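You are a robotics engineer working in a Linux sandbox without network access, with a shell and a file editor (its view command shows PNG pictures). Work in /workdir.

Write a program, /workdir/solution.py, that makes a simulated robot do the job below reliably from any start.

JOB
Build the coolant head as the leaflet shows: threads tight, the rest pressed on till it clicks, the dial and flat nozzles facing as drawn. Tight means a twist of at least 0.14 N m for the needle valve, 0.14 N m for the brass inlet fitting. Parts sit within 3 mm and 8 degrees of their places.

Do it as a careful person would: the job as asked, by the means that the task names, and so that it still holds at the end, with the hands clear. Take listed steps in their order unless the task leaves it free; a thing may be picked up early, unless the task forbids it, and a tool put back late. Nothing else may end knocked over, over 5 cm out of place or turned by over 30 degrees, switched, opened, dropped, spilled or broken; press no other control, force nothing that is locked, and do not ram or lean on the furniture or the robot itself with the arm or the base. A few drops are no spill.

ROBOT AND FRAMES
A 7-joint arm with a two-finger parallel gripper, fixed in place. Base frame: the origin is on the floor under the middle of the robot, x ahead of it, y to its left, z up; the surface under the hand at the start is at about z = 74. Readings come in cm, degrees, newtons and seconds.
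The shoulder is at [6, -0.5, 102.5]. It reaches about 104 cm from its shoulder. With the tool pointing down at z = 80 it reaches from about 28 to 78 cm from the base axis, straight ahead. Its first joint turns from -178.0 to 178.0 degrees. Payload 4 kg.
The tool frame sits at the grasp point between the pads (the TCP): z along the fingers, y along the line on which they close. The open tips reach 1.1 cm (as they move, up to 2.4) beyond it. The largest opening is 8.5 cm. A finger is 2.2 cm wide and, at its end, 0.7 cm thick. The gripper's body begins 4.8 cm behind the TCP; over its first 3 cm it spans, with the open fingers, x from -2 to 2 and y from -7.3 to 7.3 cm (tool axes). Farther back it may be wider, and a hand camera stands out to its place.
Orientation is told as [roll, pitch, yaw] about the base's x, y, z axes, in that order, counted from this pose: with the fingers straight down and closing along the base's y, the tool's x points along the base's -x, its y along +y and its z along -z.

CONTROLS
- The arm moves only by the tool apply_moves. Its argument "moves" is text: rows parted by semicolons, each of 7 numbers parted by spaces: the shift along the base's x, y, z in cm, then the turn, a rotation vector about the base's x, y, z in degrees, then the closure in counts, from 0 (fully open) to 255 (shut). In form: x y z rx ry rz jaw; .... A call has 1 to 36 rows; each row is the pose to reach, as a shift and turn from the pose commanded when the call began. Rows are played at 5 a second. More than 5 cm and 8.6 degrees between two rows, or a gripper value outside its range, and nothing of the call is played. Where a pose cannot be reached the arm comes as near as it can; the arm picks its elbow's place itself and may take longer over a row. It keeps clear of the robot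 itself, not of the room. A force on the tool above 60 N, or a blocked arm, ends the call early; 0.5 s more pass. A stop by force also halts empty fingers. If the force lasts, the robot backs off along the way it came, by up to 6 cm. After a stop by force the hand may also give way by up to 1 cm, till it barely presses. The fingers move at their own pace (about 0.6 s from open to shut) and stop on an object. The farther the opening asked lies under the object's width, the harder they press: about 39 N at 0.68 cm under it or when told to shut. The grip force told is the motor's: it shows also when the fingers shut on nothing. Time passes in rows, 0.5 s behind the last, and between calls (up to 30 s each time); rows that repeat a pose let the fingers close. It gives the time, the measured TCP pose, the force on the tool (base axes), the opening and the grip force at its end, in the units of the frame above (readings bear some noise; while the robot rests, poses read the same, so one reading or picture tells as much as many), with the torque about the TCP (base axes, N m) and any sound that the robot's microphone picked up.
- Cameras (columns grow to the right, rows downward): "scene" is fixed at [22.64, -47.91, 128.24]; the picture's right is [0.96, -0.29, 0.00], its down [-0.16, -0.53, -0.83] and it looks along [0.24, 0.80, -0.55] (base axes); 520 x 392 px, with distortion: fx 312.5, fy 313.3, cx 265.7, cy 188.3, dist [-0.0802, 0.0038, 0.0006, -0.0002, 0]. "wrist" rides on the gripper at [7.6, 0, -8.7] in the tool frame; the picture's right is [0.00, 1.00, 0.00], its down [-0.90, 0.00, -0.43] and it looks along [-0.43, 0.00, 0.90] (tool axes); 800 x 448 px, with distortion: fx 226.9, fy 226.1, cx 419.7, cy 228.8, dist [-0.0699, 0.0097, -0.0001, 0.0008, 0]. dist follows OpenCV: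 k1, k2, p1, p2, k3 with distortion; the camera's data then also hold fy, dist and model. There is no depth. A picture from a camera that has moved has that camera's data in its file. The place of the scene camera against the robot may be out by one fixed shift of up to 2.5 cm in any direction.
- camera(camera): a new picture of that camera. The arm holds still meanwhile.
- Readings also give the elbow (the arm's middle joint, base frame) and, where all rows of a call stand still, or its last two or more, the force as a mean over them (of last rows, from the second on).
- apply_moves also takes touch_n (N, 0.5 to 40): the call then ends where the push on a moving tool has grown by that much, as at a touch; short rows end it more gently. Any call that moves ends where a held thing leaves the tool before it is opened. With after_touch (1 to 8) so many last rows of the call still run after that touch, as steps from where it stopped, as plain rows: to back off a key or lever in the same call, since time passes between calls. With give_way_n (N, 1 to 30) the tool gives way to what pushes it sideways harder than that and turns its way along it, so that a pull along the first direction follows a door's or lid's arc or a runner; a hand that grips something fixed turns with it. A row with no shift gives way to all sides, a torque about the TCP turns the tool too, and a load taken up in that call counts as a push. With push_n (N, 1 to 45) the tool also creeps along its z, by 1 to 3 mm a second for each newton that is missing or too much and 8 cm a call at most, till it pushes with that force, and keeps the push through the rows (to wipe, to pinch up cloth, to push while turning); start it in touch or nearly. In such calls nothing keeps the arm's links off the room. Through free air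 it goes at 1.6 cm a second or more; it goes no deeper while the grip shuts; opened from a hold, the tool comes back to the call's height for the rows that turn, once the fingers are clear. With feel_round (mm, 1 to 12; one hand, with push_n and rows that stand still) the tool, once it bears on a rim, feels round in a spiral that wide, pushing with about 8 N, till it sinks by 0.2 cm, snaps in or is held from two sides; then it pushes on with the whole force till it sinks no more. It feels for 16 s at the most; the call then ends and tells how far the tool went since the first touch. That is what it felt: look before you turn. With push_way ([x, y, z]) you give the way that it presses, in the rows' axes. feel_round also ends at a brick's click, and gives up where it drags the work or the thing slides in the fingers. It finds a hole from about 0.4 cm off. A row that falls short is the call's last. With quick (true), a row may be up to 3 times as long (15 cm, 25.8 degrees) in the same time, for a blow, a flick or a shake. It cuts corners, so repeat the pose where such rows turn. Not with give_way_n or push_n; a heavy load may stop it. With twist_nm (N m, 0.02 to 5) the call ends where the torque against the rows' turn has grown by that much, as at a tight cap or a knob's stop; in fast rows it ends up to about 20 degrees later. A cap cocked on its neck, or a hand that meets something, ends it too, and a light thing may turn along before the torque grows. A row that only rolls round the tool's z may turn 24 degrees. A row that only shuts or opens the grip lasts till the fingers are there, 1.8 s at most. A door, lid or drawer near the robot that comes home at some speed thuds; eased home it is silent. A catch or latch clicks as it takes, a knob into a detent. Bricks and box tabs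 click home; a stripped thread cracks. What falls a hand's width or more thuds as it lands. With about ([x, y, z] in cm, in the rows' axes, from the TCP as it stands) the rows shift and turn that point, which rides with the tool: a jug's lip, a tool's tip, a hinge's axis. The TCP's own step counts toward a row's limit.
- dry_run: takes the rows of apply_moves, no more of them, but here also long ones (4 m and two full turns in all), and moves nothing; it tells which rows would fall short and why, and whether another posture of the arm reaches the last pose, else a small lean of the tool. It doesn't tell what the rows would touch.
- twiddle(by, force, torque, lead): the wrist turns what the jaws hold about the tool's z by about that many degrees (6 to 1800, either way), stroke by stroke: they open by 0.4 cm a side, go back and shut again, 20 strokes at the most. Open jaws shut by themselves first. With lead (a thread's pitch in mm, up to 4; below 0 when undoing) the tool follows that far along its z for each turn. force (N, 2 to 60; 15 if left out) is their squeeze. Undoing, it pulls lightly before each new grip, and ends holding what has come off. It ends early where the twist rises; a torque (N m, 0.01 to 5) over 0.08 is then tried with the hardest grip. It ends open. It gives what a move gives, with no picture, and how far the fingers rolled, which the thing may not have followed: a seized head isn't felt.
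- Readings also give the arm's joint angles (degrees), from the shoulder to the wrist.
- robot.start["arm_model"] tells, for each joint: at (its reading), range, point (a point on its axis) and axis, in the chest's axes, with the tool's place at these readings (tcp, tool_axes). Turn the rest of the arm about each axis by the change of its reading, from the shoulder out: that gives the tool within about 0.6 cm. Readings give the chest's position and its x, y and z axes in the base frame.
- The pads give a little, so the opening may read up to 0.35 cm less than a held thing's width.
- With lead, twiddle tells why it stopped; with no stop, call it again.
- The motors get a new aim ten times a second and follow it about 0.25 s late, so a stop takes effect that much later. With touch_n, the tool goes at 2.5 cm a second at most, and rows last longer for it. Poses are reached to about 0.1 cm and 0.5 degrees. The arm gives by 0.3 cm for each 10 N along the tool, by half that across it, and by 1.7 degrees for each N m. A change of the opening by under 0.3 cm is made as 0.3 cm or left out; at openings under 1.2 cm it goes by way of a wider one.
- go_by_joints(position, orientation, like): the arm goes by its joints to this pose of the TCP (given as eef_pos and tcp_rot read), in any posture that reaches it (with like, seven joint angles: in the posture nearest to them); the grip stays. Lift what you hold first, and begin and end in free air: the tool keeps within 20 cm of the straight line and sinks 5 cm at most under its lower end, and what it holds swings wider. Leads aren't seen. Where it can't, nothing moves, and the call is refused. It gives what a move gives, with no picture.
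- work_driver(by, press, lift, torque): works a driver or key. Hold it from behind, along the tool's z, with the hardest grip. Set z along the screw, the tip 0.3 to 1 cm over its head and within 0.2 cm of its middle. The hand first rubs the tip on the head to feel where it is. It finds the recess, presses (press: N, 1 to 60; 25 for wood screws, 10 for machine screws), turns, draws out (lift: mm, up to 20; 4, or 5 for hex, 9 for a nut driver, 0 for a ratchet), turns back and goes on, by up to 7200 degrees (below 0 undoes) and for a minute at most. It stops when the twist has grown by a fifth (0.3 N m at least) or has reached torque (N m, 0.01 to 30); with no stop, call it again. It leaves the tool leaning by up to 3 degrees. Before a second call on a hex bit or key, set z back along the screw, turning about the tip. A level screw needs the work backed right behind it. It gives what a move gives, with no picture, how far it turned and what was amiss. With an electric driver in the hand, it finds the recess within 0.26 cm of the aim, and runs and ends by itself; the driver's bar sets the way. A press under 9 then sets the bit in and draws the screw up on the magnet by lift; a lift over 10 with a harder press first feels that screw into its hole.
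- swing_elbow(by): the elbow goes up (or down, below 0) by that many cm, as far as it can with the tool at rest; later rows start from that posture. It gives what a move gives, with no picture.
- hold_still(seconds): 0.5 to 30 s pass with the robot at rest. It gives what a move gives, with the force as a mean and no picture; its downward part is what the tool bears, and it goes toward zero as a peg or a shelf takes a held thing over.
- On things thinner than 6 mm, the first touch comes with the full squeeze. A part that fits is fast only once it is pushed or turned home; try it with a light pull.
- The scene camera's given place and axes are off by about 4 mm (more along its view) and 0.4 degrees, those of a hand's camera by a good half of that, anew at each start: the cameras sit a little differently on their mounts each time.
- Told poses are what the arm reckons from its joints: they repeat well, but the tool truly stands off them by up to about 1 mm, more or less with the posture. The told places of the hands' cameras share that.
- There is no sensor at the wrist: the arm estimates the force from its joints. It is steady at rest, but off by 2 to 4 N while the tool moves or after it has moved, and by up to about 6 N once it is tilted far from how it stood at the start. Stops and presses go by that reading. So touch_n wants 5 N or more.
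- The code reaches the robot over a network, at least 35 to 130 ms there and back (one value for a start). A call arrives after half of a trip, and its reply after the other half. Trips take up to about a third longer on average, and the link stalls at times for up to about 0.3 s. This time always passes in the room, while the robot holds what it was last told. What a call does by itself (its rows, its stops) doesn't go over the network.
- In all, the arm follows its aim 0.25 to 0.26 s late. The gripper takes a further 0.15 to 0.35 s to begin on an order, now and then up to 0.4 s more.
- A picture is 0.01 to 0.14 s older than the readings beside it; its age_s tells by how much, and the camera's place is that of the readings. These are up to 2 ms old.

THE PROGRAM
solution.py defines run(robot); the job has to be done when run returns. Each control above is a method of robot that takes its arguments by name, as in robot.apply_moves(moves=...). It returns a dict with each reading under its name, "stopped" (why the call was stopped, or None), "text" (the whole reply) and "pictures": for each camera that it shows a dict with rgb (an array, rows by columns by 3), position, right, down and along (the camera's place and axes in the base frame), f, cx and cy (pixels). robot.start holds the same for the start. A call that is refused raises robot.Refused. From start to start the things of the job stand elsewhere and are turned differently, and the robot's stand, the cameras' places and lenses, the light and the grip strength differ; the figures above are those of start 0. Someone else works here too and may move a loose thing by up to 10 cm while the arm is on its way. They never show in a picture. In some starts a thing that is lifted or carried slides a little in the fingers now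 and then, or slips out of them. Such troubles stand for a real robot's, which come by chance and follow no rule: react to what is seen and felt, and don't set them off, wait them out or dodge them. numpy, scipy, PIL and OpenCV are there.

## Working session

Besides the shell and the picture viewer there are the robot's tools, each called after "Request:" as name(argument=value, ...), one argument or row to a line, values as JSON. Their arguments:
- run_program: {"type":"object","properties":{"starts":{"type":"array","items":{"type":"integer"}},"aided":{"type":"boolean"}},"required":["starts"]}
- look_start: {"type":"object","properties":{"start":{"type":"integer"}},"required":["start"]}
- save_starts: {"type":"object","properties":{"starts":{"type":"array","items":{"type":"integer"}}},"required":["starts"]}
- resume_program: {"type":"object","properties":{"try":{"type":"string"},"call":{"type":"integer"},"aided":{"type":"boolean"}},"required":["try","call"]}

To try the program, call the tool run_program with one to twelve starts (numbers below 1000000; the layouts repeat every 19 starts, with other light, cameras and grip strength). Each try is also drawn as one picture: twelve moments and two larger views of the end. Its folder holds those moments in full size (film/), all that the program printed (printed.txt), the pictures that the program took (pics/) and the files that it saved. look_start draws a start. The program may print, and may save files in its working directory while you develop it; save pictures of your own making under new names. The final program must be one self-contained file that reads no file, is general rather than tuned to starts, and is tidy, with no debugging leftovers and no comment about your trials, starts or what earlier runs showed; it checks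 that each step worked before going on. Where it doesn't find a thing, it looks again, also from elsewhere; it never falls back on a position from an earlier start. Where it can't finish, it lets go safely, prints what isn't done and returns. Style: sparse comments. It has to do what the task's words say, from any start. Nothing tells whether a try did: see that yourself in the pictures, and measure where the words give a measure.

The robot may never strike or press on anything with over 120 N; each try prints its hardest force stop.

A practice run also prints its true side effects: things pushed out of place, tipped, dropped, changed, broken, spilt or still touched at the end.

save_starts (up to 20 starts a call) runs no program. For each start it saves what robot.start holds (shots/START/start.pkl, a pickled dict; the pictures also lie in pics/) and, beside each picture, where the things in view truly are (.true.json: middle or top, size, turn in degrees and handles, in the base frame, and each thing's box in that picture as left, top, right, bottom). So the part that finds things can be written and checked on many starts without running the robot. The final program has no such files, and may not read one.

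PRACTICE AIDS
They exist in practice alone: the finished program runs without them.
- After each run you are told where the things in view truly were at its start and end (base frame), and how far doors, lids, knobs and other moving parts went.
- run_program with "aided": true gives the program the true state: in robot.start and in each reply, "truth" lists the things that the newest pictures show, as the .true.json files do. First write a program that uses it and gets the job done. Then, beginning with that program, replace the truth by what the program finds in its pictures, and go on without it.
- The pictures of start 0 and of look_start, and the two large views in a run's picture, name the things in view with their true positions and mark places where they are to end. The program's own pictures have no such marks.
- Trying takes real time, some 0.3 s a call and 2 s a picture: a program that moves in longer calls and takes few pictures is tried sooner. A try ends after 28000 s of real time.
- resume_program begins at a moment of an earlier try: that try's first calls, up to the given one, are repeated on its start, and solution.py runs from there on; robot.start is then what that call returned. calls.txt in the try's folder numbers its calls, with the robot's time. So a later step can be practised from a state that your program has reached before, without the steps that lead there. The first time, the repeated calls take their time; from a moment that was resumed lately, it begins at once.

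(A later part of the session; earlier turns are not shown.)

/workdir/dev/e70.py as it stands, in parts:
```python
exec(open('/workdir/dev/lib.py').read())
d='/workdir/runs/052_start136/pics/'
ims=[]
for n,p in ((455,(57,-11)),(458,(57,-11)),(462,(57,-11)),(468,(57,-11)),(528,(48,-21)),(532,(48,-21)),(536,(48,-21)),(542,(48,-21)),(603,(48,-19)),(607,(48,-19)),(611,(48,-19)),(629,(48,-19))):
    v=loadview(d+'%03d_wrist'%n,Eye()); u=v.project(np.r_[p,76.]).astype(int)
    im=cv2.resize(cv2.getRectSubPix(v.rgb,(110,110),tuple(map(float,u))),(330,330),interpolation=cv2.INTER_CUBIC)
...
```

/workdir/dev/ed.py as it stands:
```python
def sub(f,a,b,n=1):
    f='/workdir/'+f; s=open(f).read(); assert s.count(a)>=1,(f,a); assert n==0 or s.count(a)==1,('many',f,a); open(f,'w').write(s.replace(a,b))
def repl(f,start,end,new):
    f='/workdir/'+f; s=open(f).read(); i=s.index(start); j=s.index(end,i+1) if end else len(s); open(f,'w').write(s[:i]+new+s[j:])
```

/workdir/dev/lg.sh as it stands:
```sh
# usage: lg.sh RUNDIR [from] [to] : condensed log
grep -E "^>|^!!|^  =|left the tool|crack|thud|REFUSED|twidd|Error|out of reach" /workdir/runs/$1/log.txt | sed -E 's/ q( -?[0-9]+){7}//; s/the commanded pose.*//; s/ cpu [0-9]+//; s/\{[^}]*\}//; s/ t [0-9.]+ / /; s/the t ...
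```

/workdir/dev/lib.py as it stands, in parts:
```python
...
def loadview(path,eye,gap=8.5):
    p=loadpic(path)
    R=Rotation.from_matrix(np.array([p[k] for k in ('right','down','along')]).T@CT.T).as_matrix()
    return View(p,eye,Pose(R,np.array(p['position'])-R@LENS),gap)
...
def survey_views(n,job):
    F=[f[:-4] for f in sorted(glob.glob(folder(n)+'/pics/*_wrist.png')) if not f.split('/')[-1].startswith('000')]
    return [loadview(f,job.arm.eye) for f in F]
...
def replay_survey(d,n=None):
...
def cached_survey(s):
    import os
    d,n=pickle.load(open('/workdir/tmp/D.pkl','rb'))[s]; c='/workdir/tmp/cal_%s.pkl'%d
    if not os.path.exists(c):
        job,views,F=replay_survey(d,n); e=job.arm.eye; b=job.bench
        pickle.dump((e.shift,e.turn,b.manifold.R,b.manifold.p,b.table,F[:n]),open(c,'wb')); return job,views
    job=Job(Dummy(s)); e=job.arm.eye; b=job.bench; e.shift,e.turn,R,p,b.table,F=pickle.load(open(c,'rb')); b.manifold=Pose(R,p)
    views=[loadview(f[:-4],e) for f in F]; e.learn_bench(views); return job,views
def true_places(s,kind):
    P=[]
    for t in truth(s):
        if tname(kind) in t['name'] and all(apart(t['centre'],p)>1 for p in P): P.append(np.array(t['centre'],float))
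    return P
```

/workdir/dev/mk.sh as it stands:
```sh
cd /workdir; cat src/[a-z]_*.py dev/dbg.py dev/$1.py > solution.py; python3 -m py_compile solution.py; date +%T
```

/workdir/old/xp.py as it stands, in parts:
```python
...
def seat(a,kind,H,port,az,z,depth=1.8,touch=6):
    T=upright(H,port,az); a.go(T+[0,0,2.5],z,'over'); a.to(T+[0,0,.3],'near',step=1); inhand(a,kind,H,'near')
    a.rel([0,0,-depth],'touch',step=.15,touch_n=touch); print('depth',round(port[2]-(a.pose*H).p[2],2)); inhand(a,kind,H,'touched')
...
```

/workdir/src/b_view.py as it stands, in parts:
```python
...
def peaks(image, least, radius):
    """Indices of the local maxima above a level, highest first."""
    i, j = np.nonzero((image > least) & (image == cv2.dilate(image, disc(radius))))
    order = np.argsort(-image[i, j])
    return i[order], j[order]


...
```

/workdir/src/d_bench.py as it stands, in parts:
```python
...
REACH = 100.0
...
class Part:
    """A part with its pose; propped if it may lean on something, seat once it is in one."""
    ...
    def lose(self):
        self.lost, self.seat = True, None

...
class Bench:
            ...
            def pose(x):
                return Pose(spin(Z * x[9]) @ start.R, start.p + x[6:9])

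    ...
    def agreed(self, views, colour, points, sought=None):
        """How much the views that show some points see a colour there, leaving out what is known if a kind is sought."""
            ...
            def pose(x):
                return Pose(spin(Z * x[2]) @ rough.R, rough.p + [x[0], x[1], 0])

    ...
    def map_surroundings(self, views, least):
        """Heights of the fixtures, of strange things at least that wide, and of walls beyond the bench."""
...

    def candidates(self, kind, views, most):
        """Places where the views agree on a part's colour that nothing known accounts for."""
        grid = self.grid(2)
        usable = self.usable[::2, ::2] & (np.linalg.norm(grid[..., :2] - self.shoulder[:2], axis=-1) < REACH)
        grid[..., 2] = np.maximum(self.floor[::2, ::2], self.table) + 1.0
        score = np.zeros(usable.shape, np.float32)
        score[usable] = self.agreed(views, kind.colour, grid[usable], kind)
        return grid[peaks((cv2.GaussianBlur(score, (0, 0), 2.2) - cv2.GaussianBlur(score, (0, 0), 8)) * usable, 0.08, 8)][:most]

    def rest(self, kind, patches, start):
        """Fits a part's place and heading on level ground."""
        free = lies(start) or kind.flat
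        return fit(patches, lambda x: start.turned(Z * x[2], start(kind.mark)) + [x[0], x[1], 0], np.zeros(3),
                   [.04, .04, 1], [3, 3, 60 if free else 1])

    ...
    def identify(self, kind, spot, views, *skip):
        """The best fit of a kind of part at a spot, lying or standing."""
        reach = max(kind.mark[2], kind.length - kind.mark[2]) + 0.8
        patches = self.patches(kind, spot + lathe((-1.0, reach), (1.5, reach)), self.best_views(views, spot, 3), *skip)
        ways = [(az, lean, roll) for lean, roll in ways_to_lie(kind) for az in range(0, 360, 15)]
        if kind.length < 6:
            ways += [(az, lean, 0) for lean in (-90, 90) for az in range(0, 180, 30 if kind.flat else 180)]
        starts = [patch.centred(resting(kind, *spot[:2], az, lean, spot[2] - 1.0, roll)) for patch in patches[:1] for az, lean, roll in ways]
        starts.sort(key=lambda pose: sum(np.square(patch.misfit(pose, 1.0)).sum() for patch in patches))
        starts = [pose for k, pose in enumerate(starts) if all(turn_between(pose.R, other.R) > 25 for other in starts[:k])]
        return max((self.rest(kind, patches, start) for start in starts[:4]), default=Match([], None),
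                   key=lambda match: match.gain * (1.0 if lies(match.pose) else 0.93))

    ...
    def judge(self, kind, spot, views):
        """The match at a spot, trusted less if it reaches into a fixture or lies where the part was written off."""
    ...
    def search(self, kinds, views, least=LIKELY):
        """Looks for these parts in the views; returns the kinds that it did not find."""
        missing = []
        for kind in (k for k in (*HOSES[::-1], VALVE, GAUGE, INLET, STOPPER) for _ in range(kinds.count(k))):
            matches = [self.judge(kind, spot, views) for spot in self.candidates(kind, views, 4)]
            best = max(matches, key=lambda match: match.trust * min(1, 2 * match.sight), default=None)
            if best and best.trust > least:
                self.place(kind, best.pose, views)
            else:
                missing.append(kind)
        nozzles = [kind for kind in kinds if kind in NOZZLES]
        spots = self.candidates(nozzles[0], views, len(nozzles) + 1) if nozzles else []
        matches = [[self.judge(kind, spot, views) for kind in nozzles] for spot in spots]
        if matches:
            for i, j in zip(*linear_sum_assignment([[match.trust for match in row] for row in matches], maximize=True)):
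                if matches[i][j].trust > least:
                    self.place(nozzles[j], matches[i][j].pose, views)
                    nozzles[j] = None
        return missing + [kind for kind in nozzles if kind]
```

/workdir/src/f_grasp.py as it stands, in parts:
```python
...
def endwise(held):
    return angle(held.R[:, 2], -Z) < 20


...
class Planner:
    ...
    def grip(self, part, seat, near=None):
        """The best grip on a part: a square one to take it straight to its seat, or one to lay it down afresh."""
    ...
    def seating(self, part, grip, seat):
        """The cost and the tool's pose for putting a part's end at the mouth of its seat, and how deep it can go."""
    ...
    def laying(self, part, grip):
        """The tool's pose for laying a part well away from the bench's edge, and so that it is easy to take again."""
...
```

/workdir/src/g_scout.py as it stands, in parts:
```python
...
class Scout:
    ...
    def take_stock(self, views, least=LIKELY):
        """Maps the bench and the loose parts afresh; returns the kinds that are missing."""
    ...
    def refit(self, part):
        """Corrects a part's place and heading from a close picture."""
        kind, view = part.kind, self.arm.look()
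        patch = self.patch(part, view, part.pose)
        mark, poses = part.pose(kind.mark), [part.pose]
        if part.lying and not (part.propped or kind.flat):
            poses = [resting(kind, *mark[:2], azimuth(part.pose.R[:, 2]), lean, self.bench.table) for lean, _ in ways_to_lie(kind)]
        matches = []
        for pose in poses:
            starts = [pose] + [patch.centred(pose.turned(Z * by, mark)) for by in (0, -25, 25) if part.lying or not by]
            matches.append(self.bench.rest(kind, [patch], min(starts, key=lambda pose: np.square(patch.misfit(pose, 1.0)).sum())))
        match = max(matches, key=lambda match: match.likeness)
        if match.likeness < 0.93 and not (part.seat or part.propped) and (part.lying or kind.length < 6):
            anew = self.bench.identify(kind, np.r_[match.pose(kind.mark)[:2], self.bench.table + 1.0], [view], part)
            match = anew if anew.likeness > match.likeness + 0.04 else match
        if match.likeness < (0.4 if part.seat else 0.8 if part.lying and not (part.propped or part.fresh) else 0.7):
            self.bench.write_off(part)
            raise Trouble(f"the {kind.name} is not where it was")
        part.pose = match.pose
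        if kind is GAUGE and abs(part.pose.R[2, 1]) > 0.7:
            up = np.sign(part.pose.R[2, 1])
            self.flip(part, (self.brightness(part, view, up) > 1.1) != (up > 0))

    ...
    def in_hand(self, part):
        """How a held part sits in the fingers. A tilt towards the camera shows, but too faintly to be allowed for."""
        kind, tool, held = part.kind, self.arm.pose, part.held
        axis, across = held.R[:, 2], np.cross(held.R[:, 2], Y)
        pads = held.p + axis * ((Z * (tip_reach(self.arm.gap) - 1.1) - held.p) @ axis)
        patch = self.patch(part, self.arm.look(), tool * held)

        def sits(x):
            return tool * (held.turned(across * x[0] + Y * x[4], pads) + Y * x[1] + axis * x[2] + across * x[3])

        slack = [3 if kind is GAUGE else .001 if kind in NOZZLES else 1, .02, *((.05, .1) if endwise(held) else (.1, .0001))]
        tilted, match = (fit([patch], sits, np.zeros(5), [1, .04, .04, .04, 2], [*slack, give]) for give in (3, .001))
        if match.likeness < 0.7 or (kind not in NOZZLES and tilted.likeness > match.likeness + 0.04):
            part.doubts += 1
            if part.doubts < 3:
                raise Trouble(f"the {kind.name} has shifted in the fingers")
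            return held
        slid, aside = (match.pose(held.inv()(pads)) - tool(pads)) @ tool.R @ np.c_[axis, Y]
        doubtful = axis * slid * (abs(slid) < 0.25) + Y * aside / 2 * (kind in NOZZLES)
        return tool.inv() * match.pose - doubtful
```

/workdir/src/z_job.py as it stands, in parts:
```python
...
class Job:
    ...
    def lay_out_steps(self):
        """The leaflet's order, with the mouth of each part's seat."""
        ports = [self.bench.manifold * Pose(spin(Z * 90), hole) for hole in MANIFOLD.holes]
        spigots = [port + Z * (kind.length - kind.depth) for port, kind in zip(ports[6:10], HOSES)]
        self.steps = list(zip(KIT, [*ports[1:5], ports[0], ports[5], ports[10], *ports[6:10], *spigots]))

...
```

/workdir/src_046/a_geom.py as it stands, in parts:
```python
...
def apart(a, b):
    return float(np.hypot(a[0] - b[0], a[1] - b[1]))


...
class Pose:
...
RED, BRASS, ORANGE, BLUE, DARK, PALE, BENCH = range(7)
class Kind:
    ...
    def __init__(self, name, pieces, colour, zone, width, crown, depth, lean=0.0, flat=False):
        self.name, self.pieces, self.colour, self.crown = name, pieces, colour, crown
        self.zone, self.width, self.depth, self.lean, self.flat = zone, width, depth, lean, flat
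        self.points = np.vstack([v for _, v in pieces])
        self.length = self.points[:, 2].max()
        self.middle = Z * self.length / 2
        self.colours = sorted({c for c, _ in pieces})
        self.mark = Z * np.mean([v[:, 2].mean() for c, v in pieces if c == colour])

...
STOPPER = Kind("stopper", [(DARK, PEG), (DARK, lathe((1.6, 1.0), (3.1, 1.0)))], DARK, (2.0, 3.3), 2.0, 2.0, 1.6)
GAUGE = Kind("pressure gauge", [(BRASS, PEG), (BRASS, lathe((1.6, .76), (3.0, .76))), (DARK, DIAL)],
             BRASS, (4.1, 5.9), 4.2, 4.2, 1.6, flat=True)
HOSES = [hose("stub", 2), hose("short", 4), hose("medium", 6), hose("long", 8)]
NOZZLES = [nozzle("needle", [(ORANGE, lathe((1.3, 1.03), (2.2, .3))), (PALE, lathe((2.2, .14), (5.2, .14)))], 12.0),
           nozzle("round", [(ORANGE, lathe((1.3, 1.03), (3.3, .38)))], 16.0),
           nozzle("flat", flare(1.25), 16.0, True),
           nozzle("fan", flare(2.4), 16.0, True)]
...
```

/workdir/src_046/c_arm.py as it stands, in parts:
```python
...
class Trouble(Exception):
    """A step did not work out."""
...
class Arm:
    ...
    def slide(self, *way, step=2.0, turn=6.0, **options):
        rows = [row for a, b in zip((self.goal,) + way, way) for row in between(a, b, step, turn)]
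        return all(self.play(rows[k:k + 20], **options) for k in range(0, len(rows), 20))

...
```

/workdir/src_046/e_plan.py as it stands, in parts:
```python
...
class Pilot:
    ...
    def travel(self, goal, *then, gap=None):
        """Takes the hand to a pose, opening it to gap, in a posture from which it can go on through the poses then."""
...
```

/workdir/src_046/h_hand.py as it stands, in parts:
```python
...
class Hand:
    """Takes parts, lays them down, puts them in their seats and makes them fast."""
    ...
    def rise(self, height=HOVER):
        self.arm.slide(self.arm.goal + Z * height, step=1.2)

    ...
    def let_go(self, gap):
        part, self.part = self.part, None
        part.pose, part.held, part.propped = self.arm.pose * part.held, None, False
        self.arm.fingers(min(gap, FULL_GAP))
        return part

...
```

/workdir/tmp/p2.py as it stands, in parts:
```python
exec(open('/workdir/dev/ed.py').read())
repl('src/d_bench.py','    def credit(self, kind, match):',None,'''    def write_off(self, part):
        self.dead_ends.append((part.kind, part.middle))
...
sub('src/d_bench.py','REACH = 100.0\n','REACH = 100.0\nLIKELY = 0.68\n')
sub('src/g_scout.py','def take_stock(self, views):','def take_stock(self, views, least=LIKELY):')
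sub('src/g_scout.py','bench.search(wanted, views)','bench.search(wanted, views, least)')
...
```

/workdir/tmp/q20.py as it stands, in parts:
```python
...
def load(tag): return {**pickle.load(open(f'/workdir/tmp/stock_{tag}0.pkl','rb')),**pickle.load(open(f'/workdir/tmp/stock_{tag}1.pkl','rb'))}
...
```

```bash
cd /workdir && python - <<'E'
exec(open('/workdir/dev/ed.py').read())
sub('src/d_bench.py','        if kind.length < 6:\n','        if kind.can_stand:\n')
sub('src/g_scout.py','(part.lying or kind.length < 6)','(part.lying or kind.can_stand)')
sub('src/a_geom.py','        self.middle = Z * self.length / 2\n','        self.middle, self.can_stand = Z * self.length / 2, self.length < 8\n')
E
cat > dev/e71.py <<'E'
exec(open('/workdir/dev/lib.py').read())
job,views,F=replay_survey('052_start136',15)
print(job.scout.take_stock(views))
b=job.bench; job.lay_out_steps()
b.parts=[p for p in b.parts if p.kind in HOSES+NOZZLES]
for k,s in job.steps[:6]:
    p=Part(k,s-Z*k.depth); p.seat=s; b.parts.append(p)
d='/workdir/runs/052_start136/pics/'
N=sorted(int(f.split('/')[-1].split('_')[0]) for f in glob.glob(d+'*_wrist.png'))
ims=[]
for a,c in ((455,462),(455,493),(528,536),(528,568),(603,611),(603,642),(690,697),(690,727)):
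    V=[loadview(d+'%03d_wrist'%n,job.arm.eye) for n in N if a<=n<=c]
    C=b.candidates(GAUGE,V,4); M=[b.judge(GAUGE,s,V) for s in C]
    print(a,c,[(s[:2].round(1),round(m.trust,2),round(m.sight,2),m.pose and round(m.pose.R[2,2],1)) for s,m in zip(C,M)])
E
python dev/e71.py; grep -n "^def run\|^class\|_SEAT" dev/j1.py dev/dbg.py; tail -30 dev/j1.py
```

```text
[]
455 462 []
455 493 [(array([56.4, -9.9]), np.float64(0.96), np.float64(1.0), np.float64(1.0))]
528 536 []
528 568 [(array([ 48.9, -20.7]), np.float64(0.97), np.float64(1.0), np.float64(1.0))]
603 611 []
603 642 []
690 697 []
690 727 []
dev/j1.py:47:            seat=(_SEAT[0].R,_SEAT[0].p),hidden=np.packbits(self.bench.clutter(v,part.kind,old(part.kind.points).mean(0),part))),open('hand%03d.pkl'%len(_OV),'wb'))
dev/j1.py:60:        'sunk %.2f'%(_SEAT[0].p[2]-(self.arm.pose*self.part.held).p[2]) if self.part else '')
dev/j1.py:61:_SEAT=[None]; _os=Hand.over_seat
dev/j1.py:62:def _o(self,seat): _SEAT[0]=seat; return _os(self,seat)
dev/j1.py:67:    if _SEAT[0] and apart(e,_SEAT[0].p)<1.5: log('  = letgo end',e-_SEAT[0].p)
dev/j1.py:76:def run(robot):
dev/dbg.py:9:class Spy:
def _o(self,seat): _SEAT[0]=seat; return _os(self,seat)
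Hand.over_seat=_o
_lg=Hand.let_go
def _l(self,gap):
    e=(self.arm.pose*self.part.held).p
    if _SEAT[0] and apart(e,_SEAT[0].p)<1.5: log('  = letgo end',e-_SEAT[0].p)
    return _lg(self,gap)
Hand.let_go=_l
_br=Scout.brightness
def _b(self,g,v,side):
    r=_br(self,g,v,side); log('  = bright',side,'%.2f'%r); return r
Scout.brightness=_b
Hand.push=_p
_run=run
def run(robot):
    try: _run(Spy(robot))
    except Exception: log(_tb.format_exc()); print(_tb.format_exc()[-600:])
def _route(name):
    f=getattr(Pilot,name)
    def g(self,ups,downs):
        t=_time.process_time(); r=f(self,ups,downs)
        if any(p.held for p in self.bench.parts):
            q=np.array([ups[0][1]]+(r[1] if r else [downs[0][1]])); z=self.chain.forward(q)[0][:,2]
            log('  = route',name,'ok' if r else 'NO','dq',np.degrees(q[-1]-q[0]).round().astype(int),'z',*z.round().astype(int),'ends',*([round(w[-1].p[2]) for w in (r[0],r[2][::-1]) if w] if r else []),'%.1fs'%(_time.process_time()-t))
            if name=='low_route' and (not r or z.max()>max(z[0],z[-1])+14):
                import pickle,gzip; W=lambda ws:[([(p.R,p.p) for p in w],q) for w,q in ws]; c=dict(self.chain.__dict__); c['tool']=(c['tool'].R,c['tool'].p)
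                pickle.dump(dict(chain=c,layers=self.relief.layers[:1],table=self.bench.table,outline=self.outline,ups=W(ups),downs=W(downs)),gzip.open('route%d.pkl'%len(_LOG),'wb',1))
        return r
    setattr(Pilot,name,g)
_route('route'); _route('low_route')
```

```bash
cd /workdir && python - <<'E'
exec(open('/workdir/dev/ed.py').read())
repl('src/d_bench.py','    def candidates(self','    def rest(self','''    def candidates(self, kind, views, most, colour=None, rise=0.0):
        """Places where the views agree on a part's colour, that much higher than if it lay, and nothing known accounts for it."""
        grid = self.grid(2)
        usable = self.usable[::2, ::2] & (np.linalg.norm(grid[..., :2] - self.shoulder[:2], axis=-1) < REACH)
        grid[..., 2] = np.maximum(self.floor[::2, ::2], self.table) + 1.0
        score = np.zeros(usable.shape, np.float32)
        score[usable] = self.agreed(views, colour or kind.colour, grid[usable] + Z * rise, kind)
        return grid[peaks((cv2.GaussianBlur(score, (0, 0), 2.2) - cv2.GaussianBlur(score, (0, 0), 8)) * usable, 0.08, 8)][:most]

''')
sub('src/d_bench.py','''            best = max(matches, key=lambda match: match.trust * min''','''            if kind is GAUGE:  # standing, it hides its stem under its dial
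                dials = (self.judge(kind, spot, views) for spot in self.candidates(kind, views, 2, DARK, 4.0))
                matches += [match for match in dials if match.trust > 0.88]
            best = max(matches, key=lambda match: match.trust * min''')
E
cat >> dev/e71.py <<'E'
    C=b.candidates(GAUGE,V,2,DARK,4.0); M=[b.judge(GAUGE,s,V) for s in C]
    print('    dark',[(s[:2].round(1),round(m.trust,2),round(m.sight,2),m.pose and round(m.pose.R[2,2],1)) for s,m in zip(C,M)])
E
python dev/e71.py | sed 's/np.float64//g'
cat > dev/e72.py <<'E'
exec(open('/workdir/dev/lib.py').read())
from multiprocessing import Pool
D=pickle.load(open('/workdir/tmp/D.pkl','rb'))
def one(s):
    job,views=cached_survey(s); b=job.bench
    miss=job.scout.take_stock(views); out=[]
    for p in b.parts:
        T=true_places(s,p.kind)
        if p.kind in (GAUGE,HOSES[0]) and (not p.lying or (T and min(apart(t,p.middle) for t in T)>1.2)): out.append((p.kind.name,p.middle))
    g=[p for p in b.parts if p.kind is GAUGE]
    b.map_surroundings(views,6.5)
    b.parts=[p for p in b.parts if p.kind is not STOPPER]
    F=[round(float(b.judge(GAUGE,c,views).trust),2) for c in b.candidates(GAUGE,views,2,DARK,4.0)]
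    return s,[k.name for k in miss],out,F
with Pool(6) as P: R=P.map(one,sorted(D))
print(len(R),[r[:3] for r in R if r[1] or r[2]]); print(sorted(x for r in R for x in r[3])[-12:])
E
nproc; time python dev/e72.py
```

```text
[]
455 462 []
    dark [(array([56.1, -9.9]), (0.96), (1.0), (1.0)), (array([31.5, -5.7]), (0.87), (1.0), (1.0))]
455 493 [(array([56.4, -9.9]), (0.96), (1.0), (1.0))]
    dark [(array([56.1, -9.9]), (0.96), (1.0), (1.0)), (array([67.2, 70.5]), (0.8), (1.0), (1.0))]
528 536 []
    dark [(array([ 48.9, -20.7]), (0.97), (1.0), (1.0)), (array([ 30.3, -12. ]), (0.82), (1.0), (1.0))]
528 568 [(array([ 48.9, -20.7]), (0.97), (1.0), (1.0))]
    dark [(array([ 49.2, -20.7]), (0.97), (1.0), (1.0)), (array([ 30.3, -12. ]), (0.81), (1.0), (1.0))]
603 611 []
    dark [(array([ 48.3, -18.6]), (0.97), (1.0), (1.0)), (array([ 30.3, -10.2]), (0.82), (1.0), (1.0))]
603 642 []
    dark [(array([ 48.6, -18.3]), (0.97), (1.0), (1.0)), (array([30.3, -9.9]), (0.81), (1.0), (1.0))]
690 697 []
    dark [(array([ 45.9, -15.3]), (0.95), (1.0), (1.0)), (array([30. , -8.7]), (0.82), (0.75), (1.0))]
690 727 []
    dark [(array([ 46.2, -15. ]), (0.95), (1.0), (1.0)), (array([30., -9.]), (0.82), (0.75), (1.0))]
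2
Still running in the background as job /tmp/bash_jobs.1000/310591c774c5 (pid 20582).
```

```bash
cat /tmp/bash_jobs.1000/310591c774c5/stdout | tail -4; top -bn1 | head -14
```

```text
    dark [(array([ 45.9, -15.3]), (0.95), (1.0), (1.0)), (array([30. , -8.7]), (0.82), (0.75), (1.0))]
690 727 []
    dark [(array([ 46.2, -15. ]), (0.95), (1.0), (1.0)), (array([30., -9.]), (0.82), (0.75), (1.0))]
2
top - 07:39:36 up 15:24,  0 users,  load average: 10.05, 9.84, 7.21
Tasks: 89 total, 7 running, 82 sleep, 0 d-sleep, 0 stopped, 0 zombie
%Cpu(s): 97.6 us,  2.4 sy,  0.0 ni,  0.0 id,  0.0 wa,  0.0 hi,  0.0 si,  0.0 st 
MiB Mem :   3984.7 total,   2437.5 free,   1291.0 used,    504.1 buff/cache     
MiB Swap:      0.0 total,      0.0 free,      0.0 used.   2693.7 avail Mem 

  PID USER      PR  NI    VIRT    RES    SHR S  %CPU  %MEM     TIME+ COMMAND
20600 agent     20   0  646456 224564  28952 R  44.5   5.5   6:14.65 python3.13
20597 agent     20   0  648852 226976  28952 R  39.6   5.6   6:16.37 python3.13
20598 agent     20   0  634172 212360  29016 R  39.6   5.2   6:11.86 python3.13
20596 agent     20   0  638724 216844  28952 R  34.6   5.3   6:16.81 python3.13
20599 agent     20   0  633244 211356  28952 R  19.8   5.2   6:15.05 python3.13
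20595 agent     20   0  632424 210536  28952 R  14.8   5.2   6:12.65 python3.13
  440 root      20   0   41292  25468   5096 S   4.9   0.6   4:03.85 python3.13
```

```bash
sleep 120; cat /tmp/bash_jobs.1000/310591c774c5/stdout | tail -3; ls /tmp/bash_jobs.1000/310591c774c5/; top -bn1 | sed -n 7,12p
```

```text
690 727 []
    dark [(array([ 46.2, -15. ]), (0.95), (1.0), (1.0)), (array([30., -9.]), (0.82), (0.75), (1.0))]
2
pid
stderr
stdout
waiter
  PID USER      PR  NI    VIRT    RES    SHR S  %CPU  %MEM     TIME+ COMMAND
20595 agent     20   0  628596 206760  28952 R  40.9   5.1   9:16.46 python3.13
20597 agent     20   0  648852 227016  28952 R  40.9   5.6   9:18.43 python3.13
20598 agent     20   0  640144 218384  29016 R  40.9   5.4   9:10.86 python3.13
20599 agent     20   0  633244 211404  28952 R  36.4   5.2   9:19.37 python3.13
20600 agent     20   0  646456 224624  28952 R  22.7   5.5   9:18.97 python3.13
```

```bash
kill -- -$(cat /tmp/bash_jobs.1000/310591c774c5/pid); cd /workdir && sed -i 's/match.trust > 0.88/match.trust > 0.92/' src/d_bench.py && python - <<'E'
s=open('/workdir/dev/e72.py').read()
s=s[:s.index('with Pool')]+'''cv2.setNumThreads(1)
with Pool(2) as P:
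    for r in P.imap(one,sorted(D)[-19:]): print(r,flush=True)
'''
open('/workdir/dev/e72.py','w').write(s)
E
time OMP_NUM_THREADS=1 OPENBLAS_NUM_THREADS=1 timeout 500 python dev/e72.py
```

```text
(93, [], [], [0.79, 0.81])
(94, [], [], [0.81, 0.71])
(95, [], [], [0.8, 0.84])
(96, [], [], [0.82, 0.82])
(97, [], [], [0.8, 0.79])
(98, [], [], [0.77, 0.86])
(99, [], [], [0.73, 0.8])
(100, [], [], [0.8, 0.86])
(101, [], [], [0.85, 0.81])
(102, [], [], [0.82, 0.81])
(103, [], [], [0.84, 0.79])
(104, [], [], [0.79, 0.71])
(105, [], [], [0.77, 0.83])
(106, [], [], [0.8, 0.86])
(107, [], [], [0.83, 0.81])
(108, [], [], [0.84, 0.84])
(109, [], [], [0.81, 0.8])
(110, [], [], [0.83, 0.84])
(111, [], [], [0.75, 0.74])
real	5m9.306s
user	9m48.433s
sys	0m1.875s
```

```bash
cd /workdir && cp dev/j1.py dev/j2.py && cat >> dev/j2.py <<'E'
_ins=Hand.insert; _stood=set()
def _stand(self,seat):
    kind=self.part.kind
    if kind in _stood: return _ins(self,seat)
    _stood.add(kind); b=self.bench
    t=self.planner.laying(self.part,self.grip); spot=np.r_[(t*self.grip.held).p[:2],b.table]
    fake=Pose(seat.R,spot+Z*0.1); _,tool,_=self.planner.seating(self.part,self.grip,Pose(seat.R,spot+Z*1.7))
    tool=tool-Z*1.7
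    self.pilot.travel(tool+Z*3,tool); self.arm.slide(tool,step=0.2,touch_n=5)
    p=self.let_go(self.arm.gap+2); self.rise(); p.lose(); raise Trouble('TEST stood '+kind.name+str(spot))
Hand.insert=_stand
_cmp=Job.complete
def _c(self,kind,seat):
    if kind in (GAUGE,HOSES[0]): _cmp(self,kind,seat)
    elif kind is HOSES[1]: raise Trouble('test over')
Job.complete=_c
Job.forestall=lambda self,part: None
E
sh dev/mk.sh j2
```

```text
07:54:24
```

Request:
run_program(
  starts=[136,137],
)

```text
start 136: the program ran to its end; ended at 427 s after 222 calls; force stops 0; side effects: none; picture: runs/053_start136/film.png
truly, at the start (base frame, cm): needle valve middle [67.3, 25.2, 75.1], turned 58.0 degrees; needle valve middle [51.5, 24.4, 75.1], turned 121.0 degrees; needle valve middle [76.0, 6.5, 75.1], turned 63.0 degrees; needle valve middle [52.8, 40.1, 75.1], turned 24.0 degrees; brass inlet fitting middle [76.9, 14.8, 75.2], turned 12.0 degrees; black stopper middle [75.9, 44.4, 75.0], turned -125.0 degrees; pressure gauge middle [80.0, -11.1, 75.1], turned -148.0 degrees; stub coolant hose middle [63.1, -13.9, 75.0], turned -96.0 degrees; short coolant hose middle [72.0, -10.2, 79.6], turned -90.0 degrees; medium coolant hose middle [72.0, -24.6, 81.1], turned -90.0 degrees; long coolant hose middle [72.0, -15.0, 82.5], turned -90.0 degrees; needle nozzle middle [81.1, -29.0, 74.7], turned 177.0 degrees; round nozzle middle [52.2, -32.1, 74.9], turned -83.0 degrees; flat nozzle middle [51.5, 4.0, 74.8], turned -151.0 degrees; fan nozzle middle [64.2, -32.4, 74.8], turned 115.0 degrees
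truly, at the end (base frame, cm): needle valve middle [67.3, 25.2, 75.1], turned 58.0 degrees; needle valve middle [51.5, 24.4, 75.1], turned 121.0 degrees; needle valve middle [76.0, 6.5, 75.1], turned 63.0 degrees; needle valve middle [52.8, 40.1, 75.1], turned 24.0 degrees; brass inlet fitting middle [76.9, 14.8, 75.2], turned 12.0 degrees; black stopper middle [75.9, 44.4, 75.0], turned -125.0 degrees; pressure gauge middle [63.8, -3.5, 79.4], turned -90.0 degrees; stub coolant hose middle [63.8, 18.1, 79.2], turned -146.0 degrees; short coolant hose middle [72.0, -10.2, 79.6], turned -90.0 degrees; medium coolant hose middle [72.0, -24.6, 81.1], turned -90.0 degrees; long coolant hose middle [72.0, -15.0, 82.5], turned -90.0 degrees; round nozzle middle [52.2, -32.1, 74.9], turned -83.0 degrees; flat nozzle middle [51.5, 4.0, 74.8], turned -151.0 degrees; fan nozzle middle [64.2, -32.4, 74.8], turned 115.0 degrees; hose block middle [72.0, -15.0, 75.2], turned -90.0 degrees
trying again: TEST stood pressure gauge[ 51.97 -16.94  74.  ]
trying again: TEST stood stub hose[ 54.53 -14.08  74.  ]
giving up: test over
not done: needle valve, needle valve, needle valve, needle valve, inlet fitting, stopper, short hose, medium hose, long hose, needle nozzle, round nozzle, flat nozzle, fan nozzle

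start 137: the program ran to its end; ended at 485 s after 258 calls; force stops 0; side effects: none; picture: runs/053_start137/film.png
truly, at the start (base frame, cm): needle valve middle [46.7, 36.7, 75.1], turned 133.0 degrees; needle valve middle [47.1, 31.4, 75.1], turned 166.0 degrees; needle valve middle [59.2, 46.4, 75.1], turned -171.0 degrees; needle valve middle [48.6, 21.3, 75.1], turned 11.0 degrees; brass inlet fitting middle [72.4, 17.7, 75.2], turned 18.0 degrees; black stopper middle [66.9, 49.0, 75.0], turned -84.0 degrees; pressure gauge middle [63.6, -30.3, 75.1], turned -162.0 degrees; stub coolant hose middle [45.1, -14.4, 75.0], turned -77.0 degrees; short coolant hose middle [65.9, -5.5, 79.6], turned -102.0 degrees; medium coolant hose middle [62.8, -19.5, 81.1], turned -102.0 degrees; long coolant hose middle [64.8, -10.1, 82.5], turned -102.0 degrees; needle nozzle middle [53.7, -32.0, 74.7], turned 119.0 degrees; round nozzle middle [51.8, -42.8, 74.9], turned -166.0 degrees; flat nozzle middle [73.8, 7.3, 74.8], turned 103.0 degrees; fan nozzle middle [44.0, -32.5, 74.8], turned -156.0 degrees; hose block middle [64.8, -10.1, 75.2], turned -102.0 degrees
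truly, at the end (base frame, cm): needle valve middle [46.7, 36.7, 75.1], turned 133.0 degrees; needle valve middle [47.1, 31.4, 75.1], turned 166.0 degrees; needle valve middle [59.2, 46.4, 75.1], turned -171.0 degrees; needle valve middle [48.6, 21.3, 75.1], turned 11.0 degrees; brass inlet fitting middle [72.4, 17.7, 75.2], turned 18.0 degrees; black stopper middle [66.9, 49.0, 75.0], turned -84.0 degrees; pressure gauge middle [58.8, -8.5, 79.4], turned -90.0 degrees; stub coolant hose middle [58.8, 13.1, 79.2], turned 134.0 degrees; short coolant hose middle [65.9, -5.5, 79.6], turned -102.0 degrees; medium coolant hose middle [62.8, -19.5, 81.1], turned -102.0 degrees; long coolant hose middle [64.8, -10.1, 82.5], turned -102.0 degrees; needle nozzle middle [53.7, -32.0, 74.7], turned 119.0 degrees; round nozzle middle [51.8, -42.8, 74.9], turned -166.0 degrees; flat nozzle middle [73.8, 7.3, 74.8], turned 103.0 degrees; fan nozzle middle [44.0, -32.5, 74.8], turned -156.0 degrees; hose block middle [64.8, -10.1, 75.2], turned -102.0 degrees
trying again: TEST stood pressure gauge[ 52.07 -23.05  74.02]
trying again: the pressure gauge cannot be put in as it is held
trying again: TEST stood stub hose[ 48.72 -14.26  74.02]
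giving up: test over
not done: needle valve, needle valve, needle valve, needle valve, inlet fitting, stopper, short hose, medium hose, long hose, needle nozzle, round nozzle, flat nozzle, fan nozzle
```

```bash
cd /workdir && for s in 136 137; do sh dev/lg.sh runs/053_start$s | grep -v "= route" | grep -v "^      " | cut -c1-170 | head -60; echo; done
```

```text
grep: /workdir/runs/runs/053_start136/log.txt: No such file or directory
grep: /workdir/runs/runs/053_start137/log.txt: No such file or directory
```

View /workdir/runs/053_start137/fits.jpg

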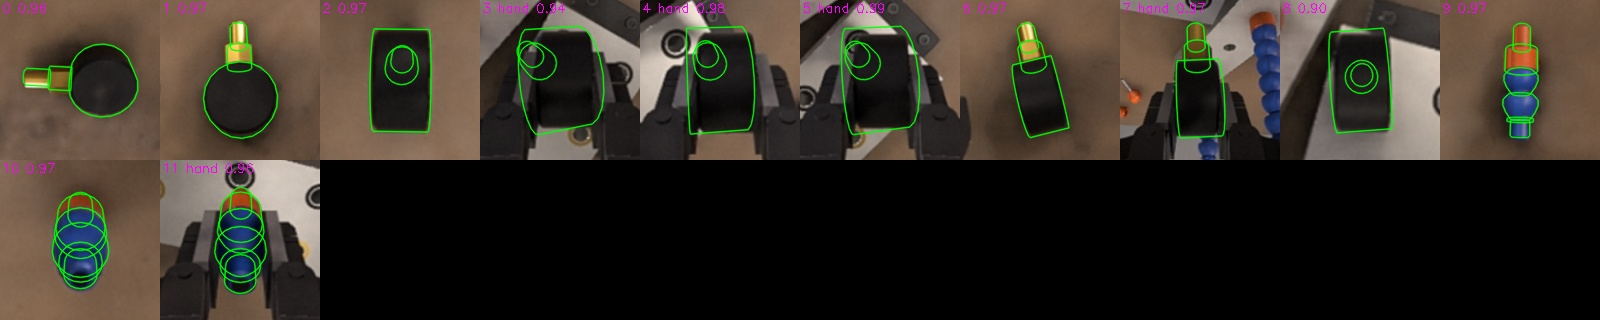

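```bash
cd /workdir && python - <<'E'
exec(open('/workdir/dev/ed.py').read())
sub('src/g_scout.py','''        slack = [3 if kind is GAUGE else .001 if kind in NOZZLES else 1, .02, *((.05, .1) if endwise(held) else (.1, .0001))]
''','''        rigid = kind in NOZZLES or (kind is GAUGE and abs(held.R[1, 1]) > 0.7)
        slack = [.001 if rigid else 3 if kind is GAUGE else 1, .02, *((.05, .1) if endwise(held) else (.1, .0001))]
''')
E
sh dev/lg.sh 053_start136 | grep -v "= route" | grep -v "^      " | cut -c1-150 | head -40; sh dev/mk.sh j2
```

```text
> survey 
> take_stock 
 = stock 14 missing [] table 74.00 
> take pressure gauge G(r1.3 c0.1 t20 w1.5 o3.1 sq0)
 = bright 1.0 0.45
 = refit 0 pressure gauge like 0.97 sight 0.95 moved [-0.03 -0.08 0. ] turn 0.1 
> lay_down
> take pressure gauge G(r0.0 c1.6 t57 w4.2 o6.6 sq1)
 = bright -1.0 0.31
 = refit 1 pressure gauge like 0.98 sight 1.00 moved [-0.06 -0.35 0. ] turn 2.4 
> find_again pressure gauge 
> take pressure gauge G(r0.0 c0.1 t0 w2.2 o4.6 sq1)
 = refit 2 pressure gauge like 0.97 sight 1.00 moved [ 0.06 -0.02 0. ] turn 0.2 
 = inhand 3 pressure gauge like 0.99 -> 0.99 (0.99) lat -0.06 ax 0.08 turn 1.0
 = push 10 feel lat -0.10 rad -0.06 dz -1.41 held Fz 2.5 sunk 1.51
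 = letgo end [-0.09 0.09 -1.51]
 = bright 1 1.10
 = bright -1 0.18
> fasten pressure gauge
 = refit 4 pressure gauge like 0.95 sight 0.68 moved [-0.11 0.03 0. ] turn 0.6 
 = push 30 lat 0.08 rad 0.01 dz -0.12 CLICK Fz 0.0 
> take stub hose G(r0.0 c1.2 t38 w2.0 o4.4 sq1)
 = refit 5 stub hose like 0.98 sight 1.00 moved [0.08 0. 0. ] turn 0.6 
> find_again stub hose 
> take stub hose G(r0.0 c0.1 t0 w2.0 o4.4 sq1)
 = refit 6 stub hose like 0.97 sight 0.99 moved [0.08 0.1 0. ] turn 0.4 
 = inhand 7 stub hose like 0.92 -> 0.96 (0.97) lat -0.07 ax -0.63 turn 0.4
 = inhand 8 stub hose like 0.90 -> 0.97 (0.97) lat 0.16 ax 0.51 turn 0.3
 = inhand 9 stub hose like 0.91 -> 0.96 (0.97) lat -0.14 ax -0.36 turn 0.2
 = push 10 feel lat 0.23 rad 0.16 dz -1.47 held Fz 2.0 sunk 1.98
 = push 30 lat -0.03 rad 0.05 dz -0.15 CLICK Fz 0.4 sunk 2.12
 = letgo end [ 0.31 0.12 -2.12]
08:01:24
```

Request:
run_program(
  starts=[137,135],
)

```text
start 137: the program ran to its end; ended at 449 s after 240 calls; force stops 0; side effects: none; picture: runs/054_start137/film.png
truly, at the start (base frame, cm): needle valve middle [46.7, 36.7, 75.1], turned 133.0 degrees; needle valve middle [47.1, 31.4, 75.1], turned 166.0 degrees; needle valve middle [59.2, 46.4, 75.1], turned -171.0 degrees; needle valve middle [48.6, 21.3, 75.1], turned 11.0 degrees; brass inlet fitting middle [72.4, 17.7, 75.2], turned 18.0 degrees; black stopper middle [66.9, 49.0, 75.0], turned -84.0 degrees; pressure gauge middle [63.6, -30.3, 75.1], turned -162.0 degrees; stub coolant hose middle [45.1, -14.4, 75.0], turned -77.0 degrees; short coolant hose middle [65.9, -5.5, 79.6], turned -102.0 degrees; medium coolant hose middle [62.8, -19.5, 81.1], turned -102.0 degrees; long coolant hose middle [64.8,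 -10.1, 82.5], turned -102.0 degrees; needle nozzle middle [53.7, -32.0, 74.7], turned 119.0 degrees; round nozzle middle [51.8, -42.8, 74.9], turned -166.0 degrees; flat nozzle middle [73.8, 7.3, 74.8], turned 103.0 degrees; fan nozzle middle [44.0, -32.5, 74.8], turned -156.0 degrees; hose block middle [64.8, -10.1, 75.2], turned -102.0 degrees
truly, at the end (base frame, cm): needle valve middle [46.7, 36.7, 75.1], turned 133.0 degrees; needle valve middle [47.1, 31.4, 75.1], turned 166.0 degrees; needle valve middle [59.2, 46.4, 75.1], turned -171.0 degrees; needle valve middle [48.6, 21.3, 75.1], turned 11.0 degrees; brass inlet fitting middle [72.4, 17.7, 75.2], turned 18.0 degrees; black stopper middle [66.9, 49.0, 75.0], turned -84.0 degrees; pressure gauge middle [58.8, -8.5, 79.4], turned -89.0 degrees; stub coolant hose middle [58.8, 13.1, 79.2], turned -164.0 degrees; short coolant hose middle [65.9, -5.5, 79.6], turned -102.0 degrees; medium coolant hose middle [62.8, -19.5, 81.1], turned -102.0 degrees; long coolant hose middle [64.8, -10.1, 82.5], turned -102.0 degrees; needle nozzle middle [53.7, -32.0, 74.7], turned 119.0 degrees; round nozzle middle [51.8, -42.8, 74.9], turned -166.0 degrees; flat nozzle middle [73.8, 7.3, 74.8], turned 103.0 degrees; fan nozzle middle [44.0, -32.5, 74.8], turned -156.0 degrees; hose block middle [64.8, -10.1, 75.2], turned -102.0 degrees
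trying again: TEST stood pressure gauge[ 52.07 -23.05  74.01]
trying again: the pressure gauge cannot be put in as it is held
trying again: TEST stood stub hose[ 48.72 -14.26  74.01]
giving up: test over
not done: needle valve, needle valve, needle valve, needle valve, inlet fitting, stopper, short hose, medium hose, long hose, needle nozzle, round nozzle, flat nozzle, fan nozzle

start 135: the program ran to its end; ended at 449 s after 225 calls; force stops 0; side effects: none; picture: runs/054_start135/film.png
truly, at the start (base frame, cm): needle valve middle [73.8, 14.8, 75.1], turned -78.0 degrees; needle valve middle [61.0, 19.1, 75.3], turned 103.0 degrees; needle valve middle [52.3, 39.9, 75.1], turned 71.0 degrees; needle valve middle [69.0, 39.8, 75.1], turned 135.0 degrees; brass inlet fitting middle [69.2, 33.6, 75.2], turned 71.0 degrees; black stopper middle [69.8, 4.4, 75.0], turned -89.0 degrees; pressure gauge middle [74.8, -32.5, 75.1], turned -79.0 degrees; stub coolant hose middle [71.8, -22.1, 75.0], turned 70.0 degrees; short coolant hose middle [65.3, -15.7, 79.6], turned -97.0 degrees; medium coolant hose middle [63.6, -30.0, 81.1], turned -97.0 degrees; long coolant hose middle [64.7, -20.5, 82.5], turned -97.0 degrees; needle nozzle middle [52.4, -43.0, 74.7], turned -142.0 degrees; round nozzle middle [41.9, -15.0, 74.9], turned 91.0 degrees; flat nozzle middle [64.5, 0.0, 74.8], turned 139.0 degrees; fan nozzle middle [42.2, -36.2, 74.8], turned 103.0 degrees; valve block middle [61.0, 29.5, 75.2], turned -90.0 degrees
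truly, at the end (base frame, cm): needle valve middle [73.8, 14.8, 75.1], turned -78.0 degrees; needle valve middle [61.0, 19.1, 75.3], turned 103.0 degrees; needle valve middle [52.3, 39.9, 75.1], turned 71.0 degrees; needle valve middle [69.0, 39.8, 75.1], turned 135.0 degrees; brass inlet fitting middle [69.2, 33.6, 75.2], turned 71.0 degrees; black stopper middle [69.8, 4.4, 75.0], turned -89.0 degrees; pressure gauge middle [58.8, -13.5, 79.4], turned -89.0 degrees; stub coolant hose middle [58.8, 8.1, 79.2], turned -157.0 degrees; short coolant hose middle [65.3, -15.7, 79.6], turned -97.0 degrees; medium coolant hose middle [63.6, -30.0, 81.1], turned -97.0 degrees; long coolant hose middle [64.7, -20.5, 82.5], turned -97.0 degrees; needle nozzle middle [52.4, -43.0, 74.7], turned -142.0 degrees; round nozzle middle [41.9, -15.0, 74.9], turned 91.0 degrees; flat nozzle middle [64.5, 0.0, 74.8], turned 139.0 degrees; fan nozzle middle [42.2, -36.2, 74.8], turned 103.0 degrees; hose block middle [64.7, -20.5, 75.2], turned -97.0 degrees
trying again: the pressure gauge is not where it was
trying again: TEST stood pressure gauge[ 52.13 -26.11  74.05]
trying again: TEST stood stub hose[ 55.11 -23.69  74.05]
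giving up: test over
not done: needle valve, needle valve, needle valve, needle valve, inlet fitting, stopper, short hose, medium hose, long hose, needle nozzle, round nozzle, flat nozzle, fan nozzle
```

```bash
cd /workdir && sh dev/lg.sh 054_start137 | grep -v "= route" | grep -v "^      " | cut -c1-150 | sed -n 9,45p; python - <<'E'
import cv2,numpy as np
a=[cv2.imread(f'/workdir/runs/054_start{s}/fits.jpg') for s in (137,135)]
cv2.imwrite('/workdir/tmp/a.png',np.vstack(a))
E
```

```text
 = bright -1.0 0.31
 = refit 1 pressure gauge like 0.97 sight 1.00 moved [-0.11 -0.11 0. ] turn 0.6 
> find_again pressure gauge 
> take pressure gauge G(r0.0 c0.3 t15 w2.2 o4.6 sq1)
 = refit 2 pressure gauge like 0.97 sight 1.00 moved [-0. -0.03 0. ] turn 0.1 
 = inhand 3 pressure gauge like 0.95 -> 0.97 (0.97) lat -0.03 ax 0.68 turn 0.0
 = inhand 4 pressure gauge like 0.94 -> 0.97 (0.96) lat -0.01 ax 0.66 turn 0.0
 = inhand 5 pressure gauge like 0.95 -> 0.97 (0.97) lat 0.02 ax 0.47 turn 0.0
!! insert the pressure gauge cannot be put in as it is held
> lay_down
> take pressure gauge G(r0.0 c0.5 t28 w2.2 o4.6 sq1)
 = leans 0.882 0.947 0.827 0.698 0.698
 = refit 6 pressure gauge like 0.95 sight 1.00 moved [ 1.88 0.92 -0.31] turn 25.5 
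 = inhand 7 pressure gauge like 0.97 -> 0.98 (0.98) lat -0.07 ax -0.04 turn 0.0
 = push 10 feel lat -0.07 rad -0.08 dz -1.35 held Fz 2.5 sunk 1.39
 = letgo end [-0.05 0.02 -1.39]
 = bright 1 1.18
 = bright -1 0.19
> fasten pressure gauge
 = refit 8 pressure gauge like 0.91 sight 0.67 moved [ 0.03 -0.03 0. ] turn 4.3 
 = push 30 lat -0.07 rad -0.00 dz -0.17 CLICK Fz 2.9 
> take stub hose G(r0.0 c1.1 t51 w2.0 o4.4 sq1)
 = refit 9 stub hose like 0.97 sight 1.00 moved [-0.01 -0.03 0. ] turn 0.2 
> find_again stub hose 
> take stub hose G(r0.0 c0.1 t0 w2.0 o4.4 sq1)
 = refit 10 stub hose like 0.97 sight 0.99 moved [0.02 0.04 0. ] turn 0.2 
 = inhand 11 stub hose like 0.97 -> 0.97 (0.97) lat 0.05 ax -0.10 turn 0.2
 = push 30 lat 0.03 rad 0.04 dz -0.11 CLICK Fz 3.0 sunk 1.60
 = letgo end [ 0.09 -0.02 -1.6 ]
```

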